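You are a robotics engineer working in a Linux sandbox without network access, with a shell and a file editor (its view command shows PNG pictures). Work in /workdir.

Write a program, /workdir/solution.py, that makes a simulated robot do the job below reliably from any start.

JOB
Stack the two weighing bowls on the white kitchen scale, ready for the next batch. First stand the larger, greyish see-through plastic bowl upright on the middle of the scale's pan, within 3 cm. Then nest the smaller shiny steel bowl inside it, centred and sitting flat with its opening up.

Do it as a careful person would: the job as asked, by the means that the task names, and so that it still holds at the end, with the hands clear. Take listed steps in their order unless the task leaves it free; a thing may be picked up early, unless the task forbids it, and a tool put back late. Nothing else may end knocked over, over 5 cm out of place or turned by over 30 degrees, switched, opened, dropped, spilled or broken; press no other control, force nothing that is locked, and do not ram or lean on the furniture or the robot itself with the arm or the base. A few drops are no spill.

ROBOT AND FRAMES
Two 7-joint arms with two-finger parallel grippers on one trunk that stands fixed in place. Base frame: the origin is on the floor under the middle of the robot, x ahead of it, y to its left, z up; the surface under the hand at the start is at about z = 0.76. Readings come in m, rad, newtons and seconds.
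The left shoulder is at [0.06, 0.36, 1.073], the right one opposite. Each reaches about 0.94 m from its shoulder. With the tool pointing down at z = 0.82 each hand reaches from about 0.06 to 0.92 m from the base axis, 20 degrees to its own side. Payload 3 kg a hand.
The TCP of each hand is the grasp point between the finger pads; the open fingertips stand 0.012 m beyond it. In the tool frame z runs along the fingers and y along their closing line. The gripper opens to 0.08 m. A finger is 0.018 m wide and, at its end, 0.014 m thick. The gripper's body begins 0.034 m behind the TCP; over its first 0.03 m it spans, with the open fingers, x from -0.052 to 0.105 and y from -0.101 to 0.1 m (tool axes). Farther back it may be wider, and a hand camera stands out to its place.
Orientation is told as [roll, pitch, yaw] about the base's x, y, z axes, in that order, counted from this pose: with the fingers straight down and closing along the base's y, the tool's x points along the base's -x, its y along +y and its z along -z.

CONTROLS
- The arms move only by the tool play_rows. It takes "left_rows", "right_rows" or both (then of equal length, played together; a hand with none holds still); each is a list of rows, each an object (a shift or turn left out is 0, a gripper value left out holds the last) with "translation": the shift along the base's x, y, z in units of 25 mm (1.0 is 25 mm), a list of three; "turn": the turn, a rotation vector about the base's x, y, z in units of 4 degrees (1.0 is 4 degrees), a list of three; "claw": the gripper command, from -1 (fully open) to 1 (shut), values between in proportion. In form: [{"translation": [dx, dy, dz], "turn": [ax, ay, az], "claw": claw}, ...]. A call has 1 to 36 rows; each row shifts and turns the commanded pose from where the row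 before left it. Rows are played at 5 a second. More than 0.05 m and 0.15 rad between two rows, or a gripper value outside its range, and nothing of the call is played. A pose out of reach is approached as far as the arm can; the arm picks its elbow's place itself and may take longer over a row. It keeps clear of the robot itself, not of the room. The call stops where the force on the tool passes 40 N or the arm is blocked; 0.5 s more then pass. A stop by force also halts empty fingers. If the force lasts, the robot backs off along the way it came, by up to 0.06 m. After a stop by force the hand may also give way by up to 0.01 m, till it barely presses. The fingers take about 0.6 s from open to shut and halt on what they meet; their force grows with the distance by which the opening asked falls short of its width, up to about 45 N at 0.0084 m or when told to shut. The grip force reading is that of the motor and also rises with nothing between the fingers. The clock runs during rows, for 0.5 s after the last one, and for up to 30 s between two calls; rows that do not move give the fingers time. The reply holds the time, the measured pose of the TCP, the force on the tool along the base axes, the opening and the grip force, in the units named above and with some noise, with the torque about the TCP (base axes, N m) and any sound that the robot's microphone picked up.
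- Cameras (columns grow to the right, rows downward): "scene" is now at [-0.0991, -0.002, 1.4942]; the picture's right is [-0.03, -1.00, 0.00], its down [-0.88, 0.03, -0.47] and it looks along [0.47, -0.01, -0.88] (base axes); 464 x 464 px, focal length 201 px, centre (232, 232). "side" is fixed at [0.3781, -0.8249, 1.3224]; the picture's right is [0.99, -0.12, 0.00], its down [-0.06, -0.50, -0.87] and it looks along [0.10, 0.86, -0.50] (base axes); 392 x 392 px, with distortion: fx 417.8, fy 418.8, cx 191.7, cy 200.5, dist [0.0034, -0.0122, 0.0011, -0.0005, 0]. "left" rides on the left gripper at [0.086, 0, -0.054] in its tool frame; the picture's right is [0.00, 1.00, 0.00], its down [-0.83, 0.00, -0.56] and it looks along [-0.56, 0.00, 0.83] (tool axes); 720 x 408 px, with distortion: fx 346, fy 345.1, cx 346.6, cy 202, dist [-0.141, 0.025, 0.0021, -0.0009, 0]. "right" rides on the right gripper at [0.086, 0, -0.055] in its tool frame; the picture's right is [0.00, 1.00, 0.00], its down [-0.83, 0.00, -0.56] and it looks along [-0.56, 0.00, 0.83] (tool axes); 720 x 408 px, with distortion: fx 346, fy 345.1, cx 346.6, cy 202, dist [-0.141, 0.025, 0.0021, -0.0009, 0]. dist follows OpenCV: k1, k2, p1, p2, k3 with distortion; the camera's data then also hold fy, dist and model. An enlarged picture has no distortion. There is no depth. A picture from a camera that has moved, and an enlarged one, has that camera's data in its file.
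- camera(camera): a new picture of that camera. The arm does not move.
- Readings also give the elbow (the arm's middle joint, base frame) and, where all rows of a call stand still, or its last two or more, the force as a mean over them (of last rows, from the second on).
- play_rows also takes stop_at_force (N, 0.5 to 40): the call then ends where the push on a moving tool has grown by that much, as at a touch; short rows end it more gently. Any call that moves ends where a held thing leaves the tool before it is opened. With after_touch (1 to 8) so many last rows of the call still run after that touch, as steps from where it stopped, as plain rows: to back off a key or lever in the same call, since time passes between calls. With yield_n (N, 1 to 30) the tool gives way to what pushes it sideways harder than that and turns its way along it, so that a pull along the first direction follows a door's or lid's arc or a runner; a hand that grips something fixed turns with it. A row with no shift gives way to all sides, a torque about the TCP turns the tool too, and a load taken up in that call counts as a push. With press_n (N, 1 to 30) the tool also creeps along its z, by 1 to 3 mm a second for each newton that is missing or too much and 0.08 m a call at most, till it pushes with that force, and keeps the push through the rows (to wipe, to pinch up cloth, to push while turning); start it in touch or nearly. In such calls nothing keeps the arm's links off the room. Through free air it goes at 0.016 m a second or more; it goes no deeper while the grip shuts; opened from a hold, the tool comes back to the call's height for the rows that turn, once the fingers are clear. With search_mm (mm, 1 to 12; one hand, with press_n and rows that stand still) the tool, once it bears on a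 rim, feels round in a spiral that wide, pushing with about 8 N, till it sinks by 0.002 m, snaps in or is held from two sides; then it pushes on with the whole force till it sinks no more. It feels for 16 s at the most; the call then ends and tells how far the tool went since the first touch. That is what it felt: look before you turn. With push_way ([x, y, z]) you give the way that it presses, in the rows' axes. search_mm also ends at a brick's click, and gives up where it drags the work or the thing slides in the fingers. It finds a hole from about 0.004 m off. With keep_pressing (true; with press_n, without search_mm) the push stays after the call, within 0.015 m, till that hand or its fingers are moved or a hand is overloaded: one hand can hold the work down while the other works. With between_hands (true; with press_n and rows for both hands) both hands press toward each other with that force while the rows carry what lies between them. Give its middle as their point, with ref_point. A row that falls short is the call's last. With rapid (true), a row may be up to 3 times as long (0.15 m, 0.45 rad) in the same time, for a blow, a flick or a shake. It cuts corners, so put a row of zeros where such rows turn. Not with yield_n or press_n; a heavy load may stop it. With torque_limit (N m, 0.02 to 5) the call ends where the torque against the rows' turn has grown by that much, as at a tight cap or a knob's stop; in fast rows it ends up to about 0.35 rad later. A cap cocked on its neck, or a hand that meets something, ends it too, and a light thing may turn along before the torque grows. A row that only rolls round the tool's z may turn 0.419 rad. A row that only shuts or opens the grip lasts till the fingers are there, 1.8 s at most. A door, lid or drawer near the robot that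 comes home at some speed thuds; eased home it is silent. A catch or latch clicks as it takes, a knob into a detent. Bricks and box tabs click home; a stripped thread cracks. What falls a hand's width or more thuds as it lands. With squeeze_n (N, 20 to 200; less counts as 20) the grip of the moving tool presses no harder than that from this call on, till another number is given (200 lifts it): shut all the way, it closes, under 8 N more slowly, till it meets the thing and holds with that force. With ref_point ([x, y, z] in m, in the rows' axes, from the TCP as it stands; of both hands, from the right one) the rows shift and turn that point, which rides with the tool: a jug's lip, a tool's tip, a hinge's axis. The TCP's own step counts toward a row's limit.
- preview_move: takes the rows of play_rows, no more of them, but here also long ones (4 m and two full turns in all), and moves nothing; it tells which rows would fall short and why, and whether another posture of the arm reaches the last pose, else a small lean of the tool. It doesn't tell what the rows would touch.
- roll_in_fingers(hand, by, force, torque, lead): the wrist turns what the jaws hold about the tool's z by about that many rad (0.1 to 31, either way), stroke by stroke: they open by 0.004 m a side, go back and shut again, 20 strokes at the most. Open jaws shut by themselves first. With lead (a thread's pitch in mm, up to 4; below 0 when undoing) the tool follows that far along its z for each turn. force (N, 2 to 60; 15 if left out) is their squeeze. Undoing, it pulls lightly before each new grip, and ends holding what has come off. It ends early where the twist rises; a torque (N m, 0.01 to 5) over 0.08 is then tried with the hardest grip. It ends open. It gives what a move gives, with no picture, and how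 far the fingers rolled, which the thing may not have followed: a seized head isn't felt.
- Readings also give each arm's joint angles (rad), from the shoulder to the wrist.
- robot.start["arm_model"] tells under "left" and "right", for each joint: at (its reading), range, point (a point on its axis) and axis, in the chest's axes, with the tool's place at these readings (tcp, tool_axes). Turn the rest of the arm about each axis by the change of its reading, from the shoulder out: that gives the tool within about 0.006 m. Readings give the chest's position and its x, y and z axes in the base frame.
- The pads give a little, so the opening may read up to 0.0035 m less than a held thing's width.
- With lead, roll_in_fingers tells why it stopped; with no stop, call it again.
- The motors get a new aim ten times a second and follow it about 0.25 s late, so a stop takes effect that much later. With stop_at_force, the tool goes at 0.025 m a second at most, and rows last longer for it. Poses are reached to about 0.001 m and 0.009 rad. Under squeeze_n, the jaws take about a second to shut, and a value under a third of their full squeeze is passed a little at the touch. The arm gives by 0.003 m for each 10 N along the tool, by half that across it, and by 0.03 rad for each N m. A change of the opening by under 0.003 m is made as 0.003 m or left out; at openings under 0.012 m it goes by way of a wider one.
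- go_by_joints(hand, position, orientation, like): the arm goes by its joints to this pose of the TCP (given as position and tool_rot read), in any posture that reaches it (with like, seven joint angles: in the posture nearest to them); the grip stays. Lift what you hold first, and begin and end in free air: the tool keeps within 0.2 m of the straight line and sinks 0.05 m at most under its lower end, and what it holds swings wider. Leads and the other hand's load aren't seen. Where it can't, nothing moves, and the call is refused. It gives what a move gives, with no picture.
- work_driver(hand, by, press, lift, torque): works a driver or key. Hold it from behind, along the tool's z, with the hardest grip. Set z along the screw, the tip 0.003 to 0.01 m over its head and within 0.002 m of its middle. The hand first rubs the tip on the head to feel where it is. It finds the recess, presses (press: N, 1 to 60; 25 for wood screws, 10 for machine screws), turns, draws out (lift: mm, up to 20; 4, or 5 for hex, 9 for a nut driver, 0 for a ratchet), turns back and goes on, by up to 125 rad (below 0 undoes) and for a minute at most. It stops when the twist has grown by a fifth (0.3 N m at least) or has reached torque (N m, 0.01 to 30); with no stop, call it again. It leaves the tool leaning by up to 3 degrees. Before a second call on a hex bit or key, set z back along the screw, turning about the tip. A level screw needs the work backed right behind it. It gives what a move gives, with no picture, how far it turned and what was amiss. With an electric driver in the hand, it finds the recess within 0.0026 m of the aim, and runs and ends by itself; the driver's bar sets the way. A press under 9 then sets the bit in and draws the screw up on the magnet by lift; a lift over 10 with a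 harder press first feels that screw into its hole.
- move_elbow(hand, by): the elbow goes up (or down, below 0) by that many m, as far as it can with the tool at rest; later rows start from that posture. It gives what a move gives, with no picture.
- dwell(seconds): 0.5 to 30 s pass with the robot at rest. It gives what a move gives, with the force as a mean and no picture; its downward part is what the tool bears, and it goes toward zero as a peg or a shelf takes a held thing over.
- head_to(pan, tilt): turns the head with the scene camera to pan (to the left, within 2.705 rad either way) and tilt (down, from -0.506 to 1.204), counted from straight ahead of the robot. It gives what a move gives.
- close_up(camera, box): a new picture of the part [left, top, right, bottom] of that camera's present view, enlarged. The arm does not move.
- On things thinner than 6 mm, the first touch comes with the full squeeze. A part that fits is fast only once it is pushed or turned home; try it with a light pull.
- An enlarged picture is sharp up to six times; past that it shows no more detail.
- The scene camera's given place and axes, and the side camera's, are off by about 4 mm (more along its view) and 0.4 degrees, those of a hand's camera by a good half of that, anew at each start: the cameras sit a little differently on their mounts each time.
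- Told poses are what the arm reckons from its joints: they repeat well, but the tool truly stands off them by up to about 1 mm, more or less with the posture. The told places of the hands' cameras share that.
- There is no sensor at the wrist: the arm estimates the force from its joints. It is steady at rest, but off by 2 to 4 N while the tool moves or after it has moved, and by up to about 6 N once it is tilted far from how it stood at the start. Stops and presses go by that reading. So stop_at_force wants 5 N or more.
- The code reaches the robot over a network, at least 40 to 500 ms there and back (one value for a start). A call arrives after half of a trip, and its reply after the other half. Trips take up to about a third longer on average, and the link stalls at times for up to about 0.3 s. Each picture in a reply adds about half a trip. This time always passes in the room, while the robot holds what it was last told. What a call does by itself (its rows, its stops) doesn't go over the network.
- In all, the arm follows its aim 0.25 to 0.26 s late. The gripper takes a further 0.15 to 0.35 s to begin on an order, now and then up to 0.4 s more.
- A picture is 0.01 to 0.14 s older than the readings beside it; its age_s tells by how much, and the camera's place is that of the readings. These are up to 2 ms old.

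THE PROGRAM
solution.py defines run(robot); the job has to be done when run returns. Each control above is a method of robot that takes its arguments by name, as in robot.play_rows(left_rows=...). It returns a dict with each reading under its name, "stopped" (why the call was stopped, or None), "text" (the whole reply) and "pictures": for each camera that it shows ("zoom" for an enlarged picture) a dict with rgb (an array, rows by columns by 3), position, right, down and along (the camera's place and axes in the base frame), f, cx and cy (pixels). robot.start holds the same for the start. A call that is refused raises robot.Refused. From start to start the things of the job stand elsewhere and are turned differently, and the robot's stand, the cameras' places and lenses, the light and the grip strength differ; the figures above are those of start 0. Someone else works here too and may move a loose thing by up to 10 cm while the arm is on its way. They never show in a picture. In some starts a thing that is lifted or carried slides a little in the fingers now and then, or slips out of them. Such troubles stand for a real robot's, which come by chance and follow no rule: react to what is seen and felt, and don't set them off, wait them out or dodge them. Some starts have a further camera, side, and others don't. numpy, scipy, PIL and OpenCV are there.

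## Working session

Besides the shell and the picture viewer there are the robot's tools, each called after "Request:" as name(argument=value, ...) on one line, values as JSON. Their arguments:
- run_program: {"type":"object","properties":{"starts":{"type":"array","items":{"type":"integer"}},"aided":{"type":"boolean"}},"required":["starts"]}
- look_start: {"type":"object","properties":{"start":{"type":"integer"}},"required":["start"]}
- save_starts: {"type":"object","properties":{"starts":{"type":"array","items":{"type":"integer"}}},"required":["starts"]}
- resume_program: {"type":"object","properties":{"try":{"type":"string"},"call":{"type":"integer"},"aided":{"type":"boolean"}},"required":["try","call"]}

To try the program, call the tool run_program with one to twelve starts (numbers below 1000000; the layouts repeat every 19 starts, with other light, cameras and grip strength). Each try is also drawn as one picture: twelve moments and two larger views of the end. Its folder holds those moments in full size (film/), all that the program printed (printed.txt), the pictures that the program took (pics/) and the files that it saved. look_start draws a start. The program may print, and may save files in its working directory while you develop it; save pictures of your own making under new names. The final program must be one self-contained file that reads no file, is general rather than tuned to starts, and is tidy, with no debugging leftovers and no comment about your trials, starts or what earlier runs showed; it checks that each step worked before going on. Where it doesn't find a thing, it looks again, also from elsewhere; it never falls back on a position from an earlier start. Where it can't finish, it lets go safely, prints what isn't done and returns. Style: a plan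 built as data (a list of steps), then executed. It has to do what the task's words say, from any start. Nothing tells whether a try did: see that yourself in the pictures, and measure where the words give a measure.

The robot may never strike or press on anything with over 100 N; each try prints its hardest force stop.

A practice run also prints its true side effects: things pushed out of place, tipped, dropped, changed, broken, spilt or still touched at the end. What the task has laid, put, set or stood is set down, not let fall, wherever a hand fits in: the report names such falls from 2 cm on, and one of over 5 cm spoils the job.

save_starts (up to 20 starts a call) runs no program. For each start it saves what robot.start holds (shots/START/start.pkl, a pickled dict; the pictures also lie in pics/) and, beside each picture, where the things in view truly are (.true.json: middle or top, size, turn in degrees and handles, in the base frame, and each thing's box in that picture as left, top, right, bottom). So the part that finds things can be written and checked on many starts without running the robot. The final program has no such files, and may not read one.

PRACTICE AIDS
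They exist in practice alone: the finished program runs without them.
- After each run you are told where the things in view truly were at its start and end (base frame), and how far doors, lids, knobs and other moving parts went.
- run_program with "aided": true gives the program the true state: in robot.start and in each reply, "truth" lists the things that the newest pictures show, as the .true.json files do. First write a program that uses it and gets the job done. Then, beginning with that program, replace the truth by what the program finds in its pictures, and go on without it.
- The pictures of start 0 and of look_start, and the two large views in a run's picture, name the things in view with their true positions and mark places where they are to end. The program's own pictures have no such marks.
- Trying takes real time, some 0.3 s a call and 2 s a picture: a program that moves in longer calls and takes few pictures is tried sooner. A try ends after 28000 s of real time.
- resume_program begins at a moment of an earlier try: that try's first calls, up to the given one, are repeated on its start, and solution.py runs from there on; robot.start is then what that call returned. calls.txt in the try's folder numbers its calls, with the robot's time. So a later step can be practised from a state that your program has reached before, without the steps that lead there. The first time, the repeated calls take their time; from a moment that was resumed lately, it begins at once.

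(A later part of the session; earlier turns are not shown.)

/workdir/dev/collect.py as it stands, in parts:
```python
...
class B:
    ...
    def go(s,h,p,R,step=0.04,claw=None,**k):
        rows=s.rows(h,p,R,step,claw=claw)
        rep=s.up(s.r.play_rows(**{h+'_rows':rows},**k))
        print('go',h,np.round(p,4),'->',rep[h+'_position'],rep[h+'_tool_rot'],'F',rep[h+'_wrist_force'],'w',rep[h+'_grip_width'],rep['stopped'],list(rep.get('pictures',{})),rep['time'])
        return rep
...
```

Create /workdir/dev/main.py:
```python
"""Stand the plastic bowl on the middle of the scale's pan, then nest the steel bowl in it.

Things are found by fitting their outlines to the edges in a picture. A bowl is pinched at
its rim, measured in the hand, carried low and set down gently. The job is the list PLAN at
the end of this file: the robot always works on the first step whose goal does not hold.

Poses are 4 x 4 matrices in the base frame. Lengths are in m, angles in degrees unless noted.
"""
from dataclasses import dataclass
from typing import Callable

import cv2
import numpy as np
from scipy.spatial.transform import Rotation


class Setback(Exception):
    """An action did not work, or the room is not as it was last seen."""


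# ---------------------------------------------------------------------------- geometry

UP = np.array([0.0, 0.0, 1.0])
FINGERS_DOWN = np.diag([-1.0, 1.0, -1.0, 1.0])


def frame(position=(0, 0, 0), roll=0.0, pitch=0.0, yaw=0.0):
    pose = np.eye(4)
    pose[:3, :3] = Rotation.from_euler('xyz', [roll, pitch, yaw], degrees=True).as_matrix()
    pose[:3, 3] = position
    return pose


def transform(pose, points):
    return np.asarray(points) @ pose[:3, :3].T + pose[:3, 3]


def backed(tool, distance):
    """A tool pose drawn back along its fingers."""
    return tool @ frame((0, 0, -distance))


def apart(a, b):
    """The distance between two poses, seen from above."""
    return np.linalg.norm(a[:2, 3] - b[:2, 3])


def tilt(pose):
    return np.degrees(np.arccos(min(pose[2, 2], 1.0)))


def ring(radius, height, count=96):
    angle = np.linspace(0, 2 * np.pi, count, endpoint=False)
    return np.column_stack([radius * np.cos(angle), radius * np.sin(angle), np.full(count, height)])


def plate(length, width, corner, count=96):
    """Evenly spaced points round a flat rectangle with rounded corners."""
    arcs = ring(corner, 0.0, 64)
    path = arcs + np.sign(np.roll(arcs, -1, 0) + arcs) * [length / 2 - corner, width / 2 - corner, 0]
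    path = np.vstack([path, path[:1]])
    length_so_far = np.r_[0, np.cumsum(np.linalg.norm(np.diff(path, axis=0), axis=1))]
    even = np.linspace(0, length_so_far[-1], count, endpoint=False)
    return np.column_stack([np.interp(even, length_so_far, column) for column in path.T])


def grid(middle, reach, step):
    x, y = np.meshgrid(*(np.arange(-r, r + step / 2, step) for r in reach))
    return np.column_stack([middle[0] + x.ravel(), middle[1] + y.ravel(), np.zeros(x.size)])


# ---------------------------------------------------------------------------- the things

TABLE = 0.76                                # height of the table top
WORKSPACE = (0.55, 0.05), (0.42, 0.72)      # middle and half size of the area that is searched
SIDE = {'right': 1, 'left': -1}
SHOULDER = {hand: frame((0.06, -0.36 * side, 1.073)) for hand, side in SIDE.items()}


class Scale:
    """Its frame lies on the middle of its top, with x pointing away from the display."""
    name = 'scale'
    top = TABLE + 0.018
    size = np.array([0.217, 0.167])
    pan = frame((0.018, 0, 0))
    outline = plate(*size, 0.02)[None]
    display_and_button = np.stack([plate(0.0235, 0.059, 0.001, 32) + [-0.085, 0, 0],
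                                   ring(0.009, 0.002, 32) + [-0.086, -0.055, 0]])


@dataclass(frozen=True)
class Bowl:
    """Its frame lies on the middle of its foot."""
    name: str
    radius: float
    height: float
    wall: float         # thickness of the rim
    lean: float         # slope of the wall under the rim
    depth: float        # how far the TCP goes below the rim
    release: float      # opening of the fingers when they let go

    @property
    def outline(self):
        """The outer and the inner edge of the rim."""
        return np.stack([ring(self.radius - inset, self.height) for inset in (0, self.wall)])

    @property
    def body(self):
        profile = (1.0, 1.0), (0.95, 0.68), (0.89, 0.46), (0.79, 0.29), (0.5, 0.0)
        return np.vstack([ring(r * self.radius, h * self.height, 24) for r, h in profile])

    def grip(self, hand, turn=0):
        """The tool pose, in the bowl's frame, that pinches the rim on the hand's own side.

        A positive turn moves the pinch round the rim, away from the robot.
        """
        side = SIDE[hand]
        rim = frame((0, -side * (self.radius - 0.0015), self.height), roll=side * self.lean)
        return backed(frame(yaw=side * turn) @ rim @ FINGERS_DOWN, -self.depth)


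SCALE = Scale()
PLASTIC = Bowl('plastic bowl', radius=0.082, height=0.061, wall=0.0027, lean=18.5, depth=0.008, release=0.024)
STEEL = Bowl('steel bowl', radius=0.060, height=0.051, wall=0.0023, lean=16.5, depth=0.002, release=0.0124)
OTHER = {PLASTIC: STEEL, STEEL: PLASTIC}
NESTED_RISE = 0.007                         # the steel bowl's foot above the plastic bowl's


# ---------------------------------------------------------------------------- seeing

DIRECTIONS = 16         # edge directions that are told apart
UNSEEN = 0.3            # what a hidden point of an outline counts for
FOUND = 0.7             # the match from which a thing counts as found

# How far a fit may stray from its guess: three shifts and three turns (rad).
STANDING = np.array([0.004, 0.004, 0.003, 0, 0, 0])
LEANING = np.array([0.004, 0.004, 0.004, 0.05, 0.05, 0])
LYING_FLAT = np.array([0.005, 0.005, 0.003, 0, 0, 0.05])
IN_HAND = np.array([0.003, 0.003, 0.004, 0.03, 0.06, 0.06])


@dataclass
class Fit:
    pose: np.ndarray
    match: float        # mean edge strength along the visible outline, 0 to 1
    seen: float         # share of the outline that is in sight


def best_of(fits, seen):
    return max((fit for fit in fits if fit.seen >= seen), key=lambda fit: fit.match, default=Fit(np.eye(4), 0, 0))


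def edge_maps(rgb):
    """One map of edge strength (0 to 1) for each direction, alike in any light or colour cast."""
    red, green, blue = cv2.split(np.log(cv2.GaussianBlur(np.asarray(rgb, np.float32), (0, 0), 1.0) + 10))
    energy = tensor = 0
    for channel in ((red + green + blue) / 3, blue - red, (2 * green - red - blue) * 2 / 3):
        slope = (cv2.Sobel(channel, -1, 1, 0) + 1j * cv2.Sobel(channel, -1, 0, 1)) / 8
        energy, tensor = energy + abs(slope) ** 2, tensor + slope ** 2
    strength = np.sqrt(abs(tensor) / (energy + cv2.GaussianBlur(energy, (0, 0), 4.0) / 2 + 0.012 ** 2))
    way = -tensor / (abs(tensor) + 1e-12)
    return [(strength * np.maximum((way * np.exp(-2j * np.pi * k / DIRECTIONS)).real, 0) ** 4).astype(np.float32)
            for k in range(DIRECTIONS)]


class View:
    """A picture with its camera, in which outlines are searched for and fitted."""

    def __init__(self, picture, correction=0.0):
        self.eye = np.asarray(picture['position'], float) + correction
        self.axes = np.array([picture[axis] for axis in ('right', 'down', 'along')], float)
        self.focal = picture['f'], picture.get('fy', picture['f'])
        self.centre = picture['cx'], picture['cy']
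        self.distortion = [float(k) for k in picture.get('dist', [0] * 5)]
        self.edges = edge_maps(picture['rgb'])
        self.widened = {}
        self.in_sight = np.zeros(self.edges[0].shape, np.uint8)
        self.in_sight[3:-3, 3:-3] = 1

    def project(self, points):
        x, y, z = np.moveaxis(((points - self.eye) @ self.axes.T).astype(np.float32), -1, 0)
        x, y = (np.clip(c / np.maximum(z, 1e-3), -2, 2) for c in (x, y))
        k1, k2, p1, p2, k3 = self.distortion
        r2 = x * x + y * y
        gain = 1 + r2 * (k1 + r2 * (k2 + r2 * k3))
        return (self.centre[0] + self.focal[0] * (x * gain + 2 * p1 * x * y + p2 * (r2 + 2 * x * x)),
                self.centre[1] + self.focal[1] * (y * gain + 2 * p2 * x * y + p1 * (r2 + 2 * y * y)))

    def pixels(self, u, v):
        rows, columns = self.in_sight.shape
        return np.clip(v + 0.5, 0, rows - 1).astype(int), np.clip(u + 0.5, 0, columns - 1).astype(int)

    def hide(self, points):
        """Leave out what lies behind the hull of these points."""
        hull = cv2.convexHull(np.column_stack(self.project(points)).astype(np.int32))
        cv2.fillConvexPoly(self.in_sight, hull, 0)
        cv2.polylines(self.in_sight, [hull], True, 0, 7)

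    def support(self, outlines, slack):
        """Edge strength within slack pixels of closed outlines, and which points are in sight."""
        if slack not in self.widened:
            disc = cv2.getStructuringElement(cv2.MORPH_ELLIPSE, (slack + 1, slack + 1))
            self.widened[slack] = np.stack([cv2.GaussianBlur(cv2.dilate(edges, disc), (0, 0), 0.5 + slack / 3)
                                            for edges in self.edges])
        u, v = self.project(outlines)
        angle = np.arctan2(np.roll(v, 1, -1) - np.roll(v, -1, -1), np.roll(u, 1, -1) - np.roll(u, -1, -1))
        direction = np.rint(angle * DIRECTIONS / np.pi).astype(int) % DIRECTIONS
        row, column = self.pixels(u, v)
        seen = self.in_sight[row, column]
        return self.widened[slack][direction, row, column] * seen, seen

    def score(self, outlines, slack):
        strength, seen = self.support(outlines, slack)
        return (strength + UNSEEN * (1 - seen)).reshape(len(outlines), -1).mean(1)

    def judge(self, outline, pose):
        strength, seen = self.support(transform(pose, outline), 2)
        return Fit(pose, strength.sum() / max(seen.sum(), 1), seen.mean())

    def slack(self, length, point):
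        """The even number of pixels that a length covers at this point."""
        distance = max((point - self.eye) @ self.axes[2], 0.06)
        return int(np.clip(2 * round(length * self.focal[0] / distance / 2), 2, 12))

    def search(self, outline, places, step, yaws=(0,), count=4):
        """The most promising poses of an outline on a grid of places."""
        outline = outline[0, ::2]
        places = places[self.in_sight[self.pixels(*self.project(places[:, None] + outline[::4]))].mean(1) > 0.3]
        if not len(places):
            return []
        slack = self.slack(step, np.median(places, 0) + outline.mean(0))
        scores = np.array([self.score(places[:, None] + transform(frame(yaw=yaw), outline), slack) for yaw in yaws])
        score, guesses = scores.max(0), []
        while len(guesses) < count and score.max() > 0:
            best = score.argmax()
            guesses.append(frame(places[best], yaw=yaws[scores[:, best].argmax()]))
            score[np.linalg.norm(places - places[best], axis=1) < 3 * step] = 0
        return guesses

    def refine(self, outline, guess, spread, pivot=None):
        """Fit an outline near a guess by drawing ever narrower swarms of poses about a pivot."""
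        pivot = guess @ frame(outline.mean((0, 1))) if pivot is None else pivot
        local = np.linalg.inv(pivot) @ guess
        points = transform(local, outline)
        widest = self.slack(spread[0], pivot[:3, 3])
        random = np.random.default_rng(0)
        mean, covariance = np.zeros(6), np.eye(6)
        for slack in np.repeat([widest, min(widest, 8), min(widest, 4), 2, 0, 0], 2):
            swarm = random.multivariate_normal(mean, covariance, 400)
            moves = swarm * spread
            turned = points @ Rotation.from_rotvec(-moves[:, 3:]).as_matrix()[:, None]
            score = self.score(transform(pivot, turned + moves[:, None, None, :3]), int(slack))
            best = swarm[np.argsort(score - 0.004 * (swarm ** 2).sum(1))[-50:]]
            mean, covariance = best.mean(0), 0.75 * np.cov(best.T) + 0.25 * covariance
        move = frame((mean * spread)[:3])
        move[:3, :3] = Rotation.from_rotvec((mean * spread)[3:]).as_matrix()
        return self.judge(outline[0], pivot @ move @ local)


def spot_scale(view, middle, reach):
    """The scale's pose, or None. Its display and button tell which way round it stands."""
    places = grid(middle, reach, 0.008) + SCALE.top * UP
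    guesses = view.search(SCALE.outline, places, 0.008, yaws=range(0, 180, 6), count=3)
    fit = best_of((view.refine(SCALE.outline, guess, LYING_FLAT) for guess in guesses), seen=0.6)
    ways = [fit.pose, fit.pose @ frame(yaw=180)]
    marks = [view.refine(SCALE.display_and_button, way, STANDING / 3).match for way in ways]
    return ways[np.argmax(marks)] if fit.match >= FOUND and max(marks) >= 0.55 else None


def spot_bowl(view, bowl, places, seen):
    """The fit of a bowl that stands or leans on one of these places, or None."""
    guesses = view.search(bowl.outline, places, 0.004)
    fit = best_of((view.refine(bowl.outline, guess, STANDING) for guess in guesses), seen)
    if fit.match >= FOUND:
        leaning = best_of([view.refine(bowl.outline, fit.pose, LEANING)], seen)
    else:
        leaning = best_of((view.refine(bowl.outline, guess, 3 * LEANING) for guess in guesses), seen)
    if leaning.match > fit.match + 0.02 and tilt(leaning.pose) > 3:
        fit = leaning
    return fit if fit.match >= FOUND else None


# ---------------------------------------------------------------------------- moving

FULLY_OPEN = 0.08
TRAVEL_HEIGHT = 0.92    # from here up the hands pass over everything on the table
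PARKED = {hand: frame((0.38, -0.62 * side, 1.05)) @ FINGERS_DOWN for hand, side in SIDE.items()}


def rows_along(poses, shift, turn):
    """Rows through the poses, none longer than shift (m) and turn (rad)."""
    rows = []
    for start, end in zip(poses, poses[1:]):
        way = end[:3, 3] - start[:3, 3]
        spin = Rotation.from_matrix(end[:3, :3] @ start[:3, :3].T).as_rotvec()
        count = max(1, int(np.ceil(max(np.linalg.norm(way) / shift, np.linalg.norm(spin) / turn))))
        rows += [{'translation': (way / count / 0.025).tolist(),
                  'turn': (np.degrees(spin) / count / 4).tolist()}] * count
    return rows


class Body:
    """The robot's controls in terms of poses."""

    def __init__(self, robot):
        self.robot = robot
        self.readings = dict(robot.start)
        self.mount = {hand: np.zeros(3) for hand in SIDE}   # correction of each hand camera's place, in tool axes

    def call(self, control, **arguments):
        try:
            reply = getattr(self.robot, control)(**arguments)
        except self.robot.Refused as refusal:
            raise Setback(f'{control} was refused ({refusal})') from refusal
        self.readings.update(reply)
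        return reply

    def tool(self, hand):
        return frame(self.readings[f'{hand}_position'], *np.degrees(self.readings[f'{hand}_tool_rot'])) @ FINGERS_DOWN

    def opening(self, hand):
        return self.readings[f'{hand}_grip_width']

    def can_reach(self, hand, poses):
        rows = rows_along([self.tool(hand), *poses], shift=2.0, turn=np.pi)
        try:
            return 'every row is in reach' in self.call('preview_move', **{f'{hand}_rows': rows})['text']
        except Setback:
            return False

    def play(self, hand, poses, pace=0.04, opening=None, **limits):
        """Go through the poses by pace m a row. Returns why the arm stopped early, or None."""
        rows = rows_along([self.tool(hand), *poses], pace, turn=0.12)
        if opening is not None:
            rows = [dict(row, claw=1 - 2 * opening / FULLY_OPEN) for row in rows]
        for first in range(0, len(rows), 36):
            stopped = self.call('play_rows', **{f'{hand}_rows': rows[first:first + 36]}, **limits)['stopped']
            if stopped:
                return stopped
        return None

    def move(self, hand, *poses, **how):
        stopped = self.play(hand, poses, **how)
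        if np.linalg.norm(self.tool(hand)[:3, 3] - poses[-1][:3, 3]) > 0.008:
            raise Setback(f'the {hand} hand did not arrive ({stopped or "out of reach"})')

    def set_fingers(self, hand, opening):
        self.call('play_rows', **{f'{hand}_rows': [{'claw': 1 - 2 * opening / FULLY_OPEN}]})

    def back_off(self, hand):
        """Draw an empty hand back along its fingers, up to the travel height."""
        tool = self.tool(hand)
        if tool[2, 3] < TRAVEL_HEIGHT - 0.01:
            self.play(hand, [backed(tool, 0.03)], pace=0.01)
            self.play(hand, [backed(tool, 0.12)])

    def park(self, *hands):
        """Bring hands to their own sides: first toward the robot, clear of what hangs on the wall."""
        for hand in hands:
            if apart(self.tool(hand), PARKED[hand]) > 0.03:
                self.back_off(hand)
                drawn_in = self.tool(hand)
                drawn_in[0, 3] = min(drawn_in[0, 3], 0.5)
                self.play(hand, [drawn_in, PARKED[hand]], opening=FULLY_OPEN)

    def hand_view(self, hand):
        tool = self.tool(hand)
        view = View(self.call('camera', camera=hand)['pictures'][hand], tool[:3, :3] @ self.mount[hand])
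        finger = (0, 0.012), (0.014, 0.012), (0, -0.006), (0.018, -0.03), (0.04, -0.03)
        for side in (-1, 1):
            view.hide(transform(tool, [(x, side * (self.opening(hand) / 2 + y), z)
                                       for x in (-0.01, 0.01) for y, z in finger]))
        return view

    def head_view(self, pan, dip):
        """The middle of the head camera's picture, enlarged; pan and dip in rad."""
        self.call('head_to', pan=pan, tilt=dip)
        rows, columns = self.robot.start['pictures']['scene']['rgb'].shape[:2]
        box = [round(0.3 * columns), round(0.3 * rows), round(0.7 * columns), round(0.7 * rows)]
        return View(self.call('close_up', camera='scene', box=box)['pictures']['zoom'])


# ---------------------------------------------------------------------------- the job

HEAD_LOOKS = (-0.2, 0.9), (0.45, 0.92), (0.1, 1.08), (-0.55, 0.95), (0.15, 0.72)
HAND_LOOKS = (('right', frame((0.40, -0.20, 1.05), pitch=20)), ('left', frame((0.40, 0.36, 1.05), pitch=20)),
              ('left', frame((0.40, 0.08, 1.05), pitch=20)), ('right', frame((0.48, -0.25, 1.02))),
              ('left', frame((0.48, 0.20, 1.02))))
PICK_TURNS = 0, -20, 20, -40, 40, -60, 60, 80
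PLACE_TURNS = -20, -45, -60, 0
NEARBY = 0.13, 0.13     # half size of the area in which a thing is looked for again
CARRY_HEIGHT = TABLE + 0.04


@dataclass
class Hold:
    """How a hand takes a bowl and where the bowl goes."""
    bowl: Bowl
    hand: str
    pick_turn: float
    place_turn: float
    origin: np.ndarray                  # where the bowl stood
    goal: np.ndarray                    # where it is to stand
    in_hand: np.ndarray = None          # its pose in the tool frame, while it is gripped

    def tool_for(self, foot, turn):
        """The tool pose that holds the bowl level with its foot at this point."""
        return frame(foot, yaw=SIDE[self.hand] * turn) @ np.linalg.inv(self.in_hand)


class Job:
    """What the robot knows of the things, with the goals and actions that the plan is made of."""

    def __init__(self, robot):
        self.body = Body(robot)
        self.where = {}         # the pose of each thing whose place is known
        self.free_spot = None   # where the larger bowl first stood: room for either bowl
        self.hold = None

    # Goals

    def knows_all(self):
        return len(self.where) == 3

    def steel_is_inside(self):
        return self.knows_all() and apart(self.where[STEEL], self.where[PLASTIC]) < 0.06

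    def plastic_is_on_pan(self):
        if not self.knows_all():
            return False
        limit = 0.025 if self.steel_is_inside() else 0.012
        return apart(self.where[PLASTIC], self.seat(PLASTIC)) < limit and tilt(self.where[PLASTIC]) < 4

    def plastic_can_be_lifted(self):
        return self.plastic_is_on_pan() or not self.steel_is_inside()

    def steel_is_nested(self):
        if not self.knows_all():
            return False
        steel, seat = self.where[STEEL], self.seat(STEEL)
        return apart(steel, seat) < 0.007 and abs(steel[2, 3] - seat[2, 3]) < 0.006 and tilt(steel) < 4

    def seat(self, bowl):
        """Where a bowl belongs."""
        if bowl is PLASTIC:
            return frame([*(self.where[SCALE] @ SCALE.pan)[:2, 3], SCALE.top])
        return frame(self.where[PLASTIC][:3, 3] + NESTED_RISE * UP)

    # Looking

    def footing(self, bowl, places):
        """The height of a bowl's foot if it stands at these places."""
        height = np.full(len(places), TABLE)
        if SCALE in self.where:
            on_scale = abs(transform(np.linalg.inv(self.where[SCALE]), places)[:, :2]) < SCALE.size / 2
            height[on_scale.all(1)] = SCALE.top
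        if bowl is STEEL and PLASTIC in self.where:
            height[np.linalg.norm(places[:, :2] - self.where[PLASTIC][:2, 3], axis=1) < 0.03] += NESTED_RISE
        return height

    def spot(self, view, thing, middle, reach, seen=0.55):
        """Look for a thing in an area. Returns its pose as seen, or None, and notes where it is."""
        if thing is SCALE:
            pose = spot_scale(view, middle, reach)
            if pose is not None:
                self.where[SCALE] = pose
            return pose
        places = grid(middle, reach, 0.004)
        if thing is STEEL and PLASTIC in self.where and self.where[PLASTIC][2, 3] < TABLE + 0.005:
            places = places[np.linalg.norm(places[:, :2] - self.where[PLASTIC][:2, 3], axis=1) > PLASTIC.radius]
        places[:, 2] = self.footing(thing, places)
        fit = spot_bowl(view, thing, places, seen)
        if fit is None:
            return None
        self.where[thing] = fit.pose.copy()
        footing = self.footing(thing, fit.pose[None, :3, 3])[0]
        if tilt(fit.pose) < 1 and abs(fit.pose[2, 3] - footing) < 0.01:
            self.where[thing][2, 3] = footing
        return fit.pose

    def spot_again(self, view, thing, near, seen=0.55):
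        pose = self.spot(view, thing, near[:2, 3], NEARBY, seen)
        if pose is None:
            self.where.pop(thing, None)
            raise Setback(f'the {thing.name} is not where it was')
        return pose

    def views(self):
        """Ever new views of the table: from the hand at work, from the head, then from above."""
        if self.hold:
            yield self.body.hand_view(self.hold.hand)
        self.body.park(*SIDE)
        for pan, dip in HEAD_LOOKS:
            yield self.body.head_view(pan, dip)
        for hand, pose in HAND_LOOKS:
            self.body.move(hand, pose @ FINGERS_DOWN)
            yield self.body.hand_view(hand)
            self.body.park(hand)

    def find(self):
        """Look for every thing whose place is not known, and closely at what is on the scale."""
        missing = [thing for thing in (SCALE, PLASTIC, STEEL) if thing not in self.where]
        for view in self.views():
            for thing in missing:
                if thing not in self.where:
                    self.spot(view, thing, *WORKSPACE)
            if self.knows_all():
                break
        self.hold = None
        if not self.knows_all():
            raise Setback('cannot find the ' + ' or the '.join(t.name for t in missing if t not in self.where))
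        if self.free_spot is None:
            self.free_spot = frame([*self.where[PLASTIC][:2, 3], TABLE])
        if any(apart(self.where[thing], self.where[SCALE]) < 0.08 for thing in missing):
            self.inspect()

    def inspect(self):
        """Measure the scale and the bowls on it, all in one picture from above."""
        pan = self.seat(PLASTIC)
        hand, other = sorted(SIDE, key=lambda hand: apart(SHOULDER[hand], pan))
        expected = {thing: self.where.pop(thing) for thing in (SCALE, PLASTIC, STEEL)
                    if apart(self.where[thing], pan) < 0.1}
        self.body.park(other)
        self.body.move(hand, frame(pan[:3, 3] + [-0.09, 0, 0.21]) @ FINGERS_DOWN, opening=FULLY_OPEN)
        view = self.body.hand_view(hand)
        for thing, pose in expected.items():
            self.spot_again(view, thing, pose)

    # Picking up

    def room(self, bowl, hand, turn):
        """How far the outer finger and the gripper's body stay from the other bowl's rim, up to 0.04 m."""
        out = -SIDE[hand]
        corners = [(0, out * 0.02, -0.005)] + [(x, out * y, -0.034) for x in (-0.05, 0.02, 0.1) for y in (0.05, 0.1)]
        points = transform(self.where[bowl] @ bowl.grip(hand, turn), corners)
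        rim = transform(self.where[OTHER[bowl]], OTHER[bowl].outline[0])
        return min(np.linalg.norm(points[:, None] - rim, axis=2).min(), 0.04)

    def plan_hold(self, bowl, goal):
        """A hand and grip that reach the bowl and its goal with some way to spare, or None."""
        origin = self.where[bowl]

        def stretch(hand):
            return max(apart(SHOULDER[hand], origin), apart(SHOULDER[hand], goal))

        def about(tool, hand):
            away = (tool - SHOULDER[hand])[:3, 3] * [1, 1, 0] / apart(tool, SHOULDER[hand])
            return [frame(0.08 * UP) @ tool, frame(0.012 * away) @ tool, frame(-0.012 * away) @ tool]

        for hand in sorted((hand for hand in SIDE if stretch(hand) < 0.95), key=stretch):
            self.body.park(*(other for other in SIDE if other != hand))
            for pick_turn in sorted(PICK_TURNS, key=lambda turn: -round(self.room(bowl, hand, turn) / 0.003)):
                grip = origin @ bowl.grip(hand, pick_turn)
                picking = [backed(grip, 0.12), *about(grip, hand)]
                if not self.body.can_reach(hand, picking):
                    continue
                for place_turn in PLACE_TURNS:
                    if self.body.can_reach(hand, picking + about(goal @ bowl.grip(hand, place_turn), hand)):
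                        return Hold(bowl, hand, pick_turn, place_turn, origin, goal)
        return None

    def choose_hold(self, bowl, aside=False):
        """Take the bowl to its seat; if it is in the way or no hand reaches both, to the free spot."""
        self.hold = None if aside else self.plan_hold(bowl, self.seat(bowl))
        if self.hold is None and apart(self.where[OTHER[bowl]], self.free_spot) > 0.15:
            self.hold = self.plan_hold(bowl, self.free_spot)
        if self.hold is None:
            raise Setback(f'no hand can move the {bowl.name}')

    def approach(self):
        """Close in on the rim, looking again at each stop, till the fingers straddle the wall."""
        hold = self.hold
        bowl, hand = hold.bowl, hold.hand
        grip = bowl.grip(hand, hold.pick_turn)
        opening = bowl.release if self.steel_is_inside() else 0.036
        for distance in (0.12, 0.035, 0.035, 0.035):
            aimed_at = self.where[bowl]
            self.body.move(hand, backed(aimed_at @ grip, distance), opening=opening)
            as_seen = self.spot_again(self.body.hand_view(hand), bowl, aimed_at, seen=0.45)
            shift = apart(self.where[bowl], aimed_at)
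            if shift > 0.03:
                raise Setback(f'the {bowl.name} has been moved')
            if distance < 0.1 and shift < 0.004:
                break
        else:
            raise Setback(f'the {bowl.name} does not stand still')
        hold.origin = self.where[bowl]
        # The known height of what the bowl stands on tells how far the camera is off in height.
        self.body.mount[hand] += self.body.tool(hand)[2, :3] * (hold.origin[2, 3] - as_seen[2, 3])
        self.body.move(hand, hold.origin @ grip, pace=0.005, stop_at_force=8)

    def grasp(self):
        hold = self.hold
        self.body.set_fingers(hold.hand, 0.0)
        if not 0.001 < self.body.opening(hold.hand) < 0.01:
            self.body.set_fingers(hold.hand, hold.bowl.release)
            raise Setback(f'the fingers missed the rim of the {hold.bowl.name}')
        hold.in_hand = np.linalg.inv(hold.bowl.grip(hold.hand))
        rise = 0.012 if apart(hold.origin, hold.goal) < 0.03 else 0.03
        self.move_held([frame(rise * UP) @ self.body.tool(hold.hand)], pace=0.012)
        self.measure_held()
        # The wall lies between the pads, which tells how far the camera is off sideways.
        rim = transform(hold.in_hand, ring(hold.bowl.radius - 0.0015, hold.bowl.height, 360))
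        sideways = self.body.tool(hold.hand)[:3, :3].T @ (self.body.tool(hold.hand)[:3, 1] * [1, 1, 0])
        correction = -rim[np.linalg.norm(rim, axis=1).argmin(), 1] * sideways / sideways[1]
        self.body.mount[hold.hand] += correction
        hold.in_hand[:3, 3] += correction

    # Carrying and setting down

    def check_grip(self):
        if self.body.opening(self.hold.hand) < 0.001:
            self.hold.in_hand = None
            raise Setback(f'the {self.hold.bowl.name} slipped out of the fingers')

    def move_held(self, poses, pace=0.025):
        try:
            self.body.move(self.hold.hand, *poses, pace=pace)
        finally:
            self.check_grip()

    def held_pose(self):
        return self.body.tool(self.hold.hand) @ self.hold.in_hand

    def measure_held(self):
        """See how the bowl lies in the fingers now. Returns the view."""
        hold = self.hold
        view, tool = self.body.hand_view(hold.hand), self.body.tool(hold.hand)
        fit = best_of((view.refine(hold.bowl.outline, self.held_pose(), wide * IN_HAND, tool) for wide in (1, 2)), 0.25)
        if fit.match < 0.55:
            self.body.call('dwell', seconds=0.5)
            self.check_grip()
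            raise Setback(f'the {hold.bowl.name} does not lie in the hand as it should')
        hold.in_hand = np.linalg.inv(tool) @ fit.pose
        return view

    def route(self, end, end_turn):
        """Tool poses that carry the bowl to above a point: low, but over the other bowl where it is near."""
        hold, other = self.hold, OTHER[self.hold.bowl]
        start = self.held_pose()
        turn = SIDE[hold.hand] * np.degrees(np.arctan2(start[1, 0], start[0, 0]))
        poses = []
        for share in np.linspace(0, 1, int(np.linalg.norm(end[:2] - start[:2, 3]) / 0.024) + 2):
            foot = (1 - share) * start[:3, 3] + share * end
            foot[2] = CARRY_HEIGHT
            if other in self.where:
                gap = apart(frame(foot), self.where[other]) - hold.bowl.radius - other.radius
                foot[2] = max(foot[2], self.where[other][2, 3] + other.height + 0.016 - max(gap - 0.02, 0))
            poses.append(hold.tool_for(foot, (1 - share) * turn + share * end_turn))
        return poses

    def carry(self):
        """Bring the bowl over its goal, checking the grip on the way and the goal on arrival."""
        hold = self.hold
        start, end = self.held_pose()[:3, 3], hold.goal[:3, 3]
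        length = apart(hold.origin, hold.goal)
        if length < 0.03:
            hold.place_turn = hold.pick_turn
            return
        if length > 0.3:
            self.move_held(self.route(end + (start - end) * 0.23 / length, hold.place_turn))
            self.measure_held()
        self.move_held(self.route(end, hold.place_turn))
        view = self.measure_held()
        if hold.goal is self.free_spot:
            return
        if hold.bowl is STEEL:
            view.hide(transform(self.held_pose(), STEEL.body))
            self.spot_again(view, PLASTIC, self.where[PLASTIC], seen=0.3)
            if apart(self.where[PLASTIC], self.seat(PLASTIC)) > 0.025:
                raise Setback('the plastic bowl has left the middle of the pan')
            hold.goal = self.seat(STEEL)
        elif view.refine(SCALE.outline, self.where[SCALE], LYING_FLAT).match < 0.5:
            del self.where[SCALE]
            raise Setback('the scale is not where it was')

    def set_down(self):
        """Lower the bowl level onto its goal till it is seen or felt to stand, then let go."""
        hold = self.hold
        goal = hold.goal[:3, 3]
        for _ in range(4):
            if self.held_pose()[2, 3] - goal[2] > 0.028:
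                over = np.array([*goal[:2], self.held_pose()[2, 3]])
                self.move_held([hold.tool_for(foot, hold.place_turn) for foot in (over, goal + 0.015 * UP)], pace=0.015)
                self.measure_held()
            path = [hold.tool_for(goal + height * UP, hold.place_turn) for height in (0.006, -0.002)]
            touched = self.body.play(hold.hand, path, pace=0.004, stop_at_force=8)
            self.check_grip()
            self.measure_held()
            if self.held_pose()[2, 3] - goal[2] < (0.007 if touched else 0.003):
                return self.release()
        raise Setback(f'the {hold.bowl.name} does not come down')

    def release(self):
        hold = self.hold
        self.where[hold.bowl] = frame(self.held_pose()[:3, 3])
        self.body.set_fingers(hold.hand, hold.bowl.release)
        hold.in_hand = None
        self.body.back_off(hold.hand)

    def check_placing(self):
        hold = self.hold
        if hold.goal is self.free_spot:
            self.spot_again(self.body.hand_view(hold.hand), hold.bowl, hold.goal)
        else:
            self.inspect()
        self.hold = None

    # Getting out of trouble

    def put_back(self):
        """Return a held bowl to where it was taken from, or else lower it where it is."""
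        hold = self.hold
        try:
            if apart(self.held_pose(), hold.origin) > 0.03 and hold.origin[2, 3] < SCALE.top:
                self.move_held(self.route(hold.origin[:3, 3], hold.pick_turn))
        except Setback as setback:
            print(f'Setback: {setback}.')
        if hold.in_hand is not None:
            foot = self.held_pose()[:3, 3]
            drop = foot[2] - self.footing(hold.bowl, foot[None])[0] + 0.003
            self.body.play(hold.hand, [frame(-drop * UP) @ self.body.tool(hold.hand)], pace=0.004, stop_at_force=8)
            self.release()

    def let_go(self):
        """Free the hand at work safely, and forget the place of the bowl that it was after."""
        if self.hold:
            if self.hold.in_hand is not None:
                self.put_back()
            self.body.back_off(self.hold.hand)
            self.body.set_fingers(self.hold.hand, FULLY_OPEN)
            self.where.pop(self.hold.bowl, None)


# ---------------------------------------------------------------------------- the plan

@dataclass(frozen=True)
class Step:
    text: str
    goal: Callable
    actions: tuple      # each is a method of Job, followed by its arguments
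    tries: int


MOVE_BOWL = (Job.approach,), (Job.grasp,), (Job.carry,), (Job.set_down,), (Job.check_placing,)

PLAN = [
    Step('find the scale and both bowls', Job.knows_all, ((Job.find,),), tries=14),
    Step('take the steel bowl out of a misplaced plastic bowl', Job.plastic_can_be_lifted,
         ((Job.choose_hold, STEEL, True), *MOVE_BOWL), tries=4),
    Step('stand the plastic bowl on the middle of the pan', Job.plastic_is_on_pan,
         ((Job.choose_hold, PLASTIC), *MOVE_BOWL), tries=8),
    Step('nest the steel bowl in the plastic bowl, centred and flat', Job.steel_is_nested,
         ((Job.choose_hold, STEEL), *MOVE_BOWL), tries=8),
]


def attempt(action, *arguments):
    """Run an action and tell whether it went through."""
    try:
        action(*arguments)
        return True
    except Setback as setback:
        print(f'Setback: {setback}.')
        return False


def run(robot):
    job = Job(robot)
    tries_left = {step: step.tries for step in PLAN}
    while True:
        open_steps = [step for step in PLAN if not step.goal(job)]
        if not open_steps or not tries_left[open_steps[0]]:
            break
        step = open_steps[0]
        tries_left[step] -= 1
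        print(f'Step: {step.text}.')
        if not all(attempt(action, job, *arguments) for action, *arguments in step.actions):
            attempt(job.let_go)
    for hand in SIDE:
        attempt(job.body.park, hand)
    for step in open_steps:
        print(f'Not done: {step.text}.')
    if not open_steps:
        print(f'Done: the plastic bowl stands {1000 * apart(job.where[PLASTIC], job.seat(PLASTIC)):.0f} mm from the '
              f"pan's middle, the steel bowl {1000 * apart(job.where[STEEL], job.seat(STEEL)):.0f} mm from its centre.")
```

```text
New file created successfully at /workdir/dev/main.py
```

```bash
cd /workdir && cat > dev/footer.py <<'E'


# ======================= development logging =======================
import pickle as _pickle, sys as _sys
_L = dict(n=0, truth={}, job=None)
def _r(a, k=3): return np.round(np.asarray(a, float), k).tolist()
def _truth(rep):
    for t in rep.get('truth') or []:
        _L['truth'][t['name']] = t
_call = Body.call
def _logged_call(self, control, **a):
    rep = _call(self, control, **a); _truth(rep)
    if control in ('camera', 'close_up'):
        _L['n'] += 1
        fr, names = _sys._getframe(1), []
        while fr and len(names) < 4: names.append(fr.f_code.co_name); fr = fr.f_back
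        tag = [n for n in names if n in ('approach', 'grasp', 'carry', 'set_down', 'inspect', 'find', 'check_placing')]
        h = _L['job'].hold
        d = dict(self.readings); d['truth'] = list(_L['truth'].values()); d['mount'] = {k: v.copy() for k, v in self.mount.items()}
        d['where'] = {k.name: v for k, v in _L['job'].where.items()}; d['in_hand'] = h and h.in_hand
        d.pop('arm_model', None)
        name = f"{_L['n']:02d}_{tag[0] if tag else 'x'}_{h.bowl.name[0] if h else 'x'}"
        _pickle.dump(d, open(name + '.pkl', 'wb')); print('  pic', name, 't', self.readings.get('time'))
    elif control == 'preview_move':
        if 'every row' not in rep['text']: print('   no:', rep['text'][:110])
    elif control == 'play_rows':
        hand = 'left' if 'left_rows' in a else 'right'
        if rep['stopped']: print('   STOP', rep['stopped'][:120], _r(rep[hand + '_position']), 'F', rep[hand + '_wrist_force'], 'w', rep[hand + '_grip_width'])
    return rep
Body.call = _logged_call
def _err(thing, pose):
    t = _L['truth'].get('kitchen scale' if thing is SCALE else thing.name)
    if not t: return ''
    c = transform(pose, [0, 0, -0.009 if thing is SCALE else thing.height / 2])
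    return f"err {_r((c - t['centre']) * 1000, 0)} true tilt {t['tilt']}"
_best_of = best_of
def best_of(fits, seen):
    fits = list(fits); b = _best_of(fits, seen)
    _L.setdefault('m', []).append('/'.join('%.2f' % f.match for f in fits) + ' s%.2f' % b.seen)
    return b
_spot = Job.spot
def _logged_spot(self, view, thing, *a, **k):
    _L['m'] = []; p = _spot(self, view, thing, *a, **k)
    print('    spot', thing.name, None if p is None else f'{_r(p[:3, 3])} tilt {tilt(p):.1f} {_err(thing, p)}', _L['m'])
    return p
Job.spot = _logged_spot
_mh = Job.measure_held
def _logged_mh(self):
    _L['m'] = []
    try: return _mh(self)
    finally:
        h = self.hold
        if h.in_hand is not None:
            p = self.held_pose(); rim = transform(h.in_hand, ring(h.bowl.radius - 0.0015, h.bowl.height, 360)); q = rim[np.linalg.norm(rim, axis=1).argmin()]
            print('    held', _r(p[:3, 3]), f'tilt {tilt(p):.1f}', _err(h.bowl, p), 'rim', _r(q * 1000, 1), 'w', self.body.opening(h.hand), 'Fz', self.body.readings[h.hand + '_wrist_force'][2], _L['m'], 'mount', _r(self.body.mount[h.hand] * 1000, 1))
Job.measure_held = _logged_mh
_ph = Job.plan_hold
def _logged_ph(self, bowl, goal):
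    h = _ph(self, bowl, goal); print('    hold', h and (h.hand, h.pick_turn, h.place_turn, _r(goal[:3, 3]))); return h
Job.plan_hold = _logged_ph
_init = Job.__init__
def _logged_init(self, robot):
    _init(self, robot); _L['job'] = self; _truth(robot.start)
Job.__init__ = _logged_init
_run = run
def run(robot):
    _run(robot)
    T = _L['truth']
    if 'steel bowl' in T:
        p, s = T['plastic bowl'], T['steel bowl']
        print('RESULT pan', _r(1000 * (np.array(p['centre']) - T['kitchen scale pan']['top']), 0), 'steel', _r(1000 * (np.array(s['centre']) - p['centre']), 0), 'tilts', p['tilt'], s['tilt'], 't', _L['job'].body.readings['time'])
    print(' ' * 2500)
E
cat > dev/build.sh <<'E'
#!/bin/sh
# dev/build.sh [dev [extra.py]] : final program, or with logging
cd /workdir
if [ "$1" = dev ]; then cat dev/main.py dev/footer.py $2 > solution.py; else cp dev/main.py solution.py; fi
python3 -c "import ast;ast.parse(open('solution.py').read())"
E
chmod +x dev/build.sh; dev/build.sh dev; python3 -c "import solution"; wc solution.py dev/main.py
```

```text
  858  4579 39621 solution.py
  786  4127 35935 dev/main.py
 1644  8706 75556 total
```

Request:
run_program(starts=[4], aided=true)

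```text
start 4: the program ran to its end; ended at 105 s after 76 calls; force stops 0; side effects: none; picture: runs/007_start4/film.png
truly, at the start (base frame, m): plastic bowl middle [0.386, -0.055, 0.79], turned -173.0 degrees; kitchen scale pan top [0.668, -0.2, 0.778], turned -90.0 degrees; steel bowl middle [0.374, 0.373, 0.785], turned 17.0 degrees; punch lever middle [0.687, 0.3, 0.799], turned to -0.0 degrees (shut 0.0, open 22.0); label card middle [0.55, 0.205, 0.761], its own corners [[0.533, 0.248, 0.76], [0.517, 0.172, 0.76], [0.567, 0.161, 0.76], [0.584, 0.237, 0.76]], 100% lying open; sachet offcut middle [0.629, 0.272, 0.761], its own corners [[0.605, 0.279, 0.761], [0.615, 0.251, 0.761], [0.653, 0.264, 0.761], [0.642, 0.292, 0.761]], 100% lying open; folded label card middle [0.55, 0.34, 0.765], its own corners [[0.54, 0.378, 0.774], [0.545, 0.301, 0.774], [0.541, 0.3, 0.761], [0.536, 0.378, 0.761]], 62% lying open; label card middle [0.625, 0.185, 0.761], its own corners [[0.586, 0.211, 0.761], [0.616, 0.139, 0.76], [0.664, 0.158, 0.76], [0.635, 0.231, 0.761]], 100% lying open; hole punch middle [0.69, 0.3, 0.77], turned -90.0 degrees; stapler arm middle [0.671, 0.43, 0.8], turned to -0.0 degrees (shut 0.0, open 4.0); label card middle [0.55, 0.105, 0.761], its own corners [[0.515, 0.136, 0.76], [0.534, 0.061, 0.76], [0.585, 0.073, 0.76], [0.566, 0.149, 0.76]], 100% lying open; staple magazine middle [0.671, 0.43, 0.785], turned to -0.0 degrees (shut 0.0, open 7.0); label card middle [0.63, 0.09, 0.762], its own corners [[0.608, 0.131, 0.76], [0.6, 0.054, 0.76], [0.652, 0.048, 0.76], [0.66, 0.126, 0.76]], 100% lying open; folded label card middle [0.551, 0.448, 0.765], its own corners [[0.538, 0.485, 0.774], [0.549, 0.408, 0.774], [0.545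, 0.407, 0.762], [0.534, 0.485, 0.762]], 61% lying open; stapler middle [0.67, 0.43, 0.775], turned 180.0 degrees; kitchen scale tare button middle [0.564, -0.255, 0.779], slid to -0.0 (shut 0.0, open 0.002)
truly, at the end (base frame, m): plastic bowl middle [0.664, -0.21, 0.808], turned 157.0 degrees; kitchen scale pan top [0.668, -0.2, 0.778], turned -90.0 degrees; steel bowl middle [0.665, -0.208, 0.81], turned 1.0 degrees; sachet strip middle [0.555, 0.682, 0.761], its own corners [[0.557, 0.803, 0.761], [0.527, 0.8, 0.761], [0.552, 0.561, 0.762], [0.582, 0.565, 0.761]], 100% lying open; sachet strip middle [0.576, 0.633, 0.764], its own corners [[0.607, 0.749, 0.761], [0.578, 0.753, 0.764], [0.544, 0.516, 0.761], [0.574, 0.512, 0.761]], 100% lying open; sachet strip middle [0.59, 0.651, 0.763], its own corners [[0.567, 0.77, 0.762], [0.538, 0.76, 0.763], [0.611, 0.533, 0.762], [0.64, 0.541, 0.762]], 100% lying open; sachet strip middle [0.611, 0.672, 0.761], its own corners [[0.681, 0.771, 0.761], [0.654, 0.785, 0.761], [0.542, 0.573, 0.761], [0.568, 0.559, 0.761]], 100% lying open; folded label card middle [0.551, 0.448, 0.765], its own corners [[0.538, 0.485, 0.774], [0.549, 0.408, 0.774], [0.545, 0.407, 0.762], [0.534, 0.485, 0.762]], 61% lying open; sachet strip middle [0.622, 0.622, 0.762], its own corners [[0.714, 0.701, 0.762], [0.691, 0.721, 0.762], [0.531, 0.543, 0.761], [0.553, 0.523, 0.761]], 100% lying open; sachet strip middle [0.624, 0.676, 0.763], its own corners [[0.549, 0.77, 0.762], [0.528, 0.749, 0.762], [0.7, 0.582, 0.762], [0.721, 0.604, 0.761]], 100% lying open; sachet strip middle [0.629, 0.641, 0.761], its own corners [[0.579, 0.751, 0.761], [0.553, 0.735, 0.761], [0.68, 0.531, 0.762], [0.706, 0.547, 0.762]], 100% lying open; sachet strip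 middle [0.638, 0.613, 0.765], its own corners [[0.58, 0.719, 0.767], [0.556, 0.701, 0.765], [0.696, 0.507, 0.761], [0.72, 0.525, 0.761]], 100% lying open; sachet strip middle [0.623, 0.703, 0.763], its own corners [[0.708, 0.788, 0.761], [0.685, 0.807, 0.761], [0.538, 0.618, 0.761], [0.561, 0.599, 0.763]], 100% lying open; sachet strip middle [0.64, 0.694, 0.762], its own corners [[0.634, 0.814, 0.762], [0.604, 0.809, 0.762], [0.646, 0.573, 0.761], [0.675, 0.578, 0.763]], 100% lying open; sachet strip middle [0.652, 0.636, 0.763], its own corners [[0.7, 0.746, 0.762], [0.671, 0.755, 0.762], [0.605, 0.525, 0.761], [0.634, 0.517, 0.761]], 100% lying open; flat pouch middle [0.59, 0.845, 0.76], its own corners [[0.53, 0.872, 0.76], [0.53, 0.817, 0.76], [0.65, 0.817, 0.76], [0.65, 0.872, 0.76]], 100% lying open
truly, parts that move: punch lever turns from 0 (shut) to 22 (open) degrees: -0 at the start, -0 to -0 on the way, -0 at the end; stapler arm turns from 0 (shut) to 4 (open) degrees: -0 at the start, -0 to -0 on the way, -0 at the end; staple magazine turns from 0 (shut) to 7 (open) degrees: -0 at the start, -0 to -0 on the way, -0 at the end; kitchen scale tare button slides from 0 (shut) to 2 (open) mm: -0 at the start, -0 to -0 on the way, -0 at the end; punch pins slides from 0 (shut) to 8 (open) mm: -0 at the start, -0 to -0 on the way, -0 at the end
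```

```bash
cd /workdir && grep -v '^ *$' runs/007_start4/printed.txt | cut -c1-230
```

```text
Step: find the scale and both bowls.
  pic 01_find_x t 7.3
    spot scale [0.646, -0.194, 0.782] tilt 0.0  ['0.88/0.59/0.54 s1.00']
    spot plastic bowl [0.388, -0.054, 0.76] tilt 0.0 err [2.0, 1.0, 1.0] true tilt 0 ['0.86/0.66/0.49/0.86 s1.00', '0.86 s1.00']
    spot steel bowl None ['0.52/0.50/0.50/0.50 s1.00', '0.50/0.50/0.49/0.50 s1.00']
  pic 02_find_x t 12.4
    spot steel bowl [0.373, 0.377, 0.759] tilt 0.0 err [-1.0, 4.0, -1.0] true tilt 0 ['0.84/0.83/0.55/0.53 s1.00', '0.84 s1.00']
  pic 03_inspect_x t 17.0
    spot scale [0.645, -0.199, 0.785] tilt 0.0 err [-5.0, 1.0, 7.0] true tilt 0 ['0.91/0.52/0.61 s1.00']
Step: stand the plastic bowl on the middle of the pan.
    hold ('right', 0, -20, [0.663, -0.199, 0.778])
  pic 04_approach_p t 20.4
    spot plastic bowl [0.383, -0.056, 0.763] tilt 0.0 err [-3.0, -1.0, 4.0] true tilt 0 ['0.80/0.39/0.81/0.35 s0.86', '0.80 s0.86']
  pic 05_approach_p t 22.3
    spot plastic bowl [0.383, -0.055, 0.763] tilt 0.0 err [-3.0, -0.0, 4.0] true tilt 0 ['0.78/0.40/0.40/0.81 s0.84', '0.80 s0.84']
   STOP stopped in row 3 (right hand): the held thing left the tool; the commanded pose is now the measured one [0.382, -0.133, 0.844] F [1.5, 0.1, -2.9] w 0.0
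Setback: the plastic bowl slipped out of the fingers.
Step: find the scale and both bowls.
  pic 06_find_p t 31.9
    spot plastic bowl [0.381, -0.054, 0.761] tilt 0.0 err [-3.0, -1.0, 1.0] true tilt 0 ['0.82/0.45/0.44/0.44 s0.89', '0.81 s0.89']
Step: stand the plastic bowl on the middle of the pan.
    hold ('right', 0, -20, [0.663, -0.199, 0.778])
  pic 07_approach_p t 34.4
    spot plastic bowl [0.381, -0.054, 0.761] tilt 0.0 err [-3.0, -1.0, 1.0] true tilt 0 ['0.79/0.79/0.79/0.38 s0.93', '0.79 s0.93']
  pic 08_approach_p t 36.4
    spot plastic bowl [0.373, -0.001, 0.761] tilt 0.0 err [-4.0, -1.0, 1.0] true tilt 0 ['0.77/0.36/0.38/0.35 s0.77', '0.78 s0.77']
Setback: the plastic bowl has been moved.
Step: find the scale and both bowls.
  pic 09_find_p t 41.5
    spot plastic bowl [0.369, 0.031, 0.761] tilt 0.0 err [-4.0, -3.0, 2.0] true tilt 0 ['0.85/0.47/0.45/0.46 s0.84', '0.85 s0.84']
Step: stand the plastic bowl on the middle of the pan.
    hold ('right', 0, -20, [0.663, -0.199, 0.778])
  pic 10_approach_p t 44.4
    spot plastic bowl [0.37, 0.032, 0.761] tilt 0.0 err [-3.0, -2.0, 1.0] true tilt 0 ['0.84/0.84/0.39/0.84 s0.96', '0.84 s0.96']
  pic 11_approach_p t 46.4
    spot plastic bowl [0.37, 0.033, 0.761] tilt 0.0 err [-3.0, -1.0, 1.0] true tilt 0 ['0.77/0.40/0.47/0.78 s0.86', '0.79 s0.85']
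  pic 12_grasp_p t 51.8
    held [0.37, 0.033, 0.787] tilt 1.0 err [-2.0, 1.0, -1.0] true tilt 0 rim [0.7, -2.2, -5.5] w 0.0026 Fz -2.7 ['0.81/0.59 s0.46'] mount [0.0, -1.3, 3.7]
  pic 13_carry_p t 54.7
    held [0.478, -0.05, 0.793] tilt 4.8 err [-0.0, 4.0, -2.0] true tilt 6 rim [-0.1, 0.1, 4.6] w 0.0024 Fz -2.5 ['0.75/0.78 s0.54'] mount [0.0, 1.0, 4.5]
  pic 14_carry_p t 58.1
    held [0.66, -0.2, 0.797] tilt 1.3 err [-2.0, 3.0, -1.0] true tilt 2 rim [0.7, -0.7, 6.0] w 0.0024 Fz -0.4 ['0.79/0.78 s0.59'] mount [0.0, 1.0, 4.5]
  pic 15_set_down_p t 60.8
    held [0.663, -0.199, 0.778] tilt 0.9 err [-2.0, 3.0, -1.0] true tilt 1 rim [0.1, -0.6, 6.0] w 0.0024 Fz 1.4 ['0.80/0.77 s0.56'] mount [0.0, 1.0, 4.5]
  pic 16_inspect_p t 66.9
    spot scale [0.644, -0.198, 0.781] tilt 0.0 err [-6.0, 2.0, 3.0] true tilt 0 ['0.82/0.53/0.50 s1.00']
    spot plastic bowl [0.661, -0.199, 0.779] tilt 0.0 err [-4.0, 2.0, 2.0] true tilt 0 ['0.81/0.84/0.82/0.80 s1.00', '0.82 s1.00']
Step: nest the steel bowl in the plastic bowl, centred and flat.
    hold ('right', 0, -20, [0.661, -0.199, 0.785])
  pic 17_approach_s t 71.5
    spot steel bowl [0.369, 0.374, 0.76] tilt 0.0 err [-5.0, 1.0, 1.0] true tilt 0 ['0.82/0.82/0.82/0.34 s1.00', '0.83 s1.00']
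  pic 18_approach_s t 73.4
    spot steel bowl [0.37, 0.374, 0.76] tilt 0.0 err [-4.0, 1.0, 0.0] true tilt 0 ['0.83/0.41/0.83/0.40 s0.88', '0.85 s0.86']
  pic 19_grasp_s t 79.0
    held [0.367, 0.375, 0.79] tilt 2.1 err [-2.0, 3.0, -1.0] true tilt 1 rim [0.5, 0.6, -2.3] w 0.0029 Fz -0.9 ['0.85/0.85 s0.69'] mount [0.0, 1.1, 4.2]
  pic 20_carry_s t 84.1
    held [0.555, 0.005, 0.799] tilt 0.3 err [-2.0, 2.0, -1.0] true tilt 1 rim [-0.1, -0.2, -2.2] w 0.0029 Fz -2.0 ['0.79/0.79 s0.70'] mount [0.0, 0.4, 4.1]
  pic 21_carry_s t 88.2
    held [0.663, -0.2, 0.852] tilt 1.3 err [-3.0, 2.0, -0.0] true tilt 1 rim [-0.0, -0.7, -0.8] w 0.0026 Fz -2.7 ['0.77/0.77 s0.69'] mount [0.0, 0.4, 4.1]
    spot plastic bowl [0.663, -0.2, 0.778] tilt 0.0 err [-2.0, 1.0, 1.0] true tilt 0 ['0.78/0.30/0.25/0.26 s0.42', '0.79 s0.42']
  pic 22_set_down_s t 90.8
    held [0.663, -0.199, 0.8] tilt 0.5 err [-2.0, 2.0, -0.0] true tilt 0 rim [0.4, -0.4, -0.0] w 0.0026 Fz -3.3 ['0.77/0.74 s0.70'] mount [0.0, 0.4, 4.1]
  pic 23_set_down_s t 93.2
    held [0.664, -0.199, 0.786] tilt 0.5 err [-2.0, 2.0, 0.0] true tilt 1 rim [-0.2, -0.4, -0.3] w 0.0026 Fz 4.1 ['0.76/0.75 s0.69'] mount [0.0, 0.4, 4.1]
  pic 24_inspect_s t 99.2
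    spot scale [0.644, -0.199, 0.781] tilt 0.0 err [-6.0, 1.0, 3.0] true tilt 0 ['0.73/0.51/0.36 s1.00']
    spot plastic bowl [0.66, -0.208, 0.779] tilt 0.0 err [-4.0, 2.0, 1.0] true tilt 0 ['0.81/0.48/0.45/0.83 s1.00', '0.81 s1.00']
    spot steel bowl [0.662, -0.206, 0.786] tilt 0.0 err [-3.0, 2.0, 1.0] true tilt 0 ['0.78/0.47/0.54/0.49 s1.00', '0.78 s1.00']
Done: the plastic bowl stands 10 mm from the pan's middle, the steel bowl 2 mm from its centre.
RESULT pan [-4.0, -10.0, 30.0] steel [1.0, 2.0, 2.0] tilts 0 0 t 104.6
```

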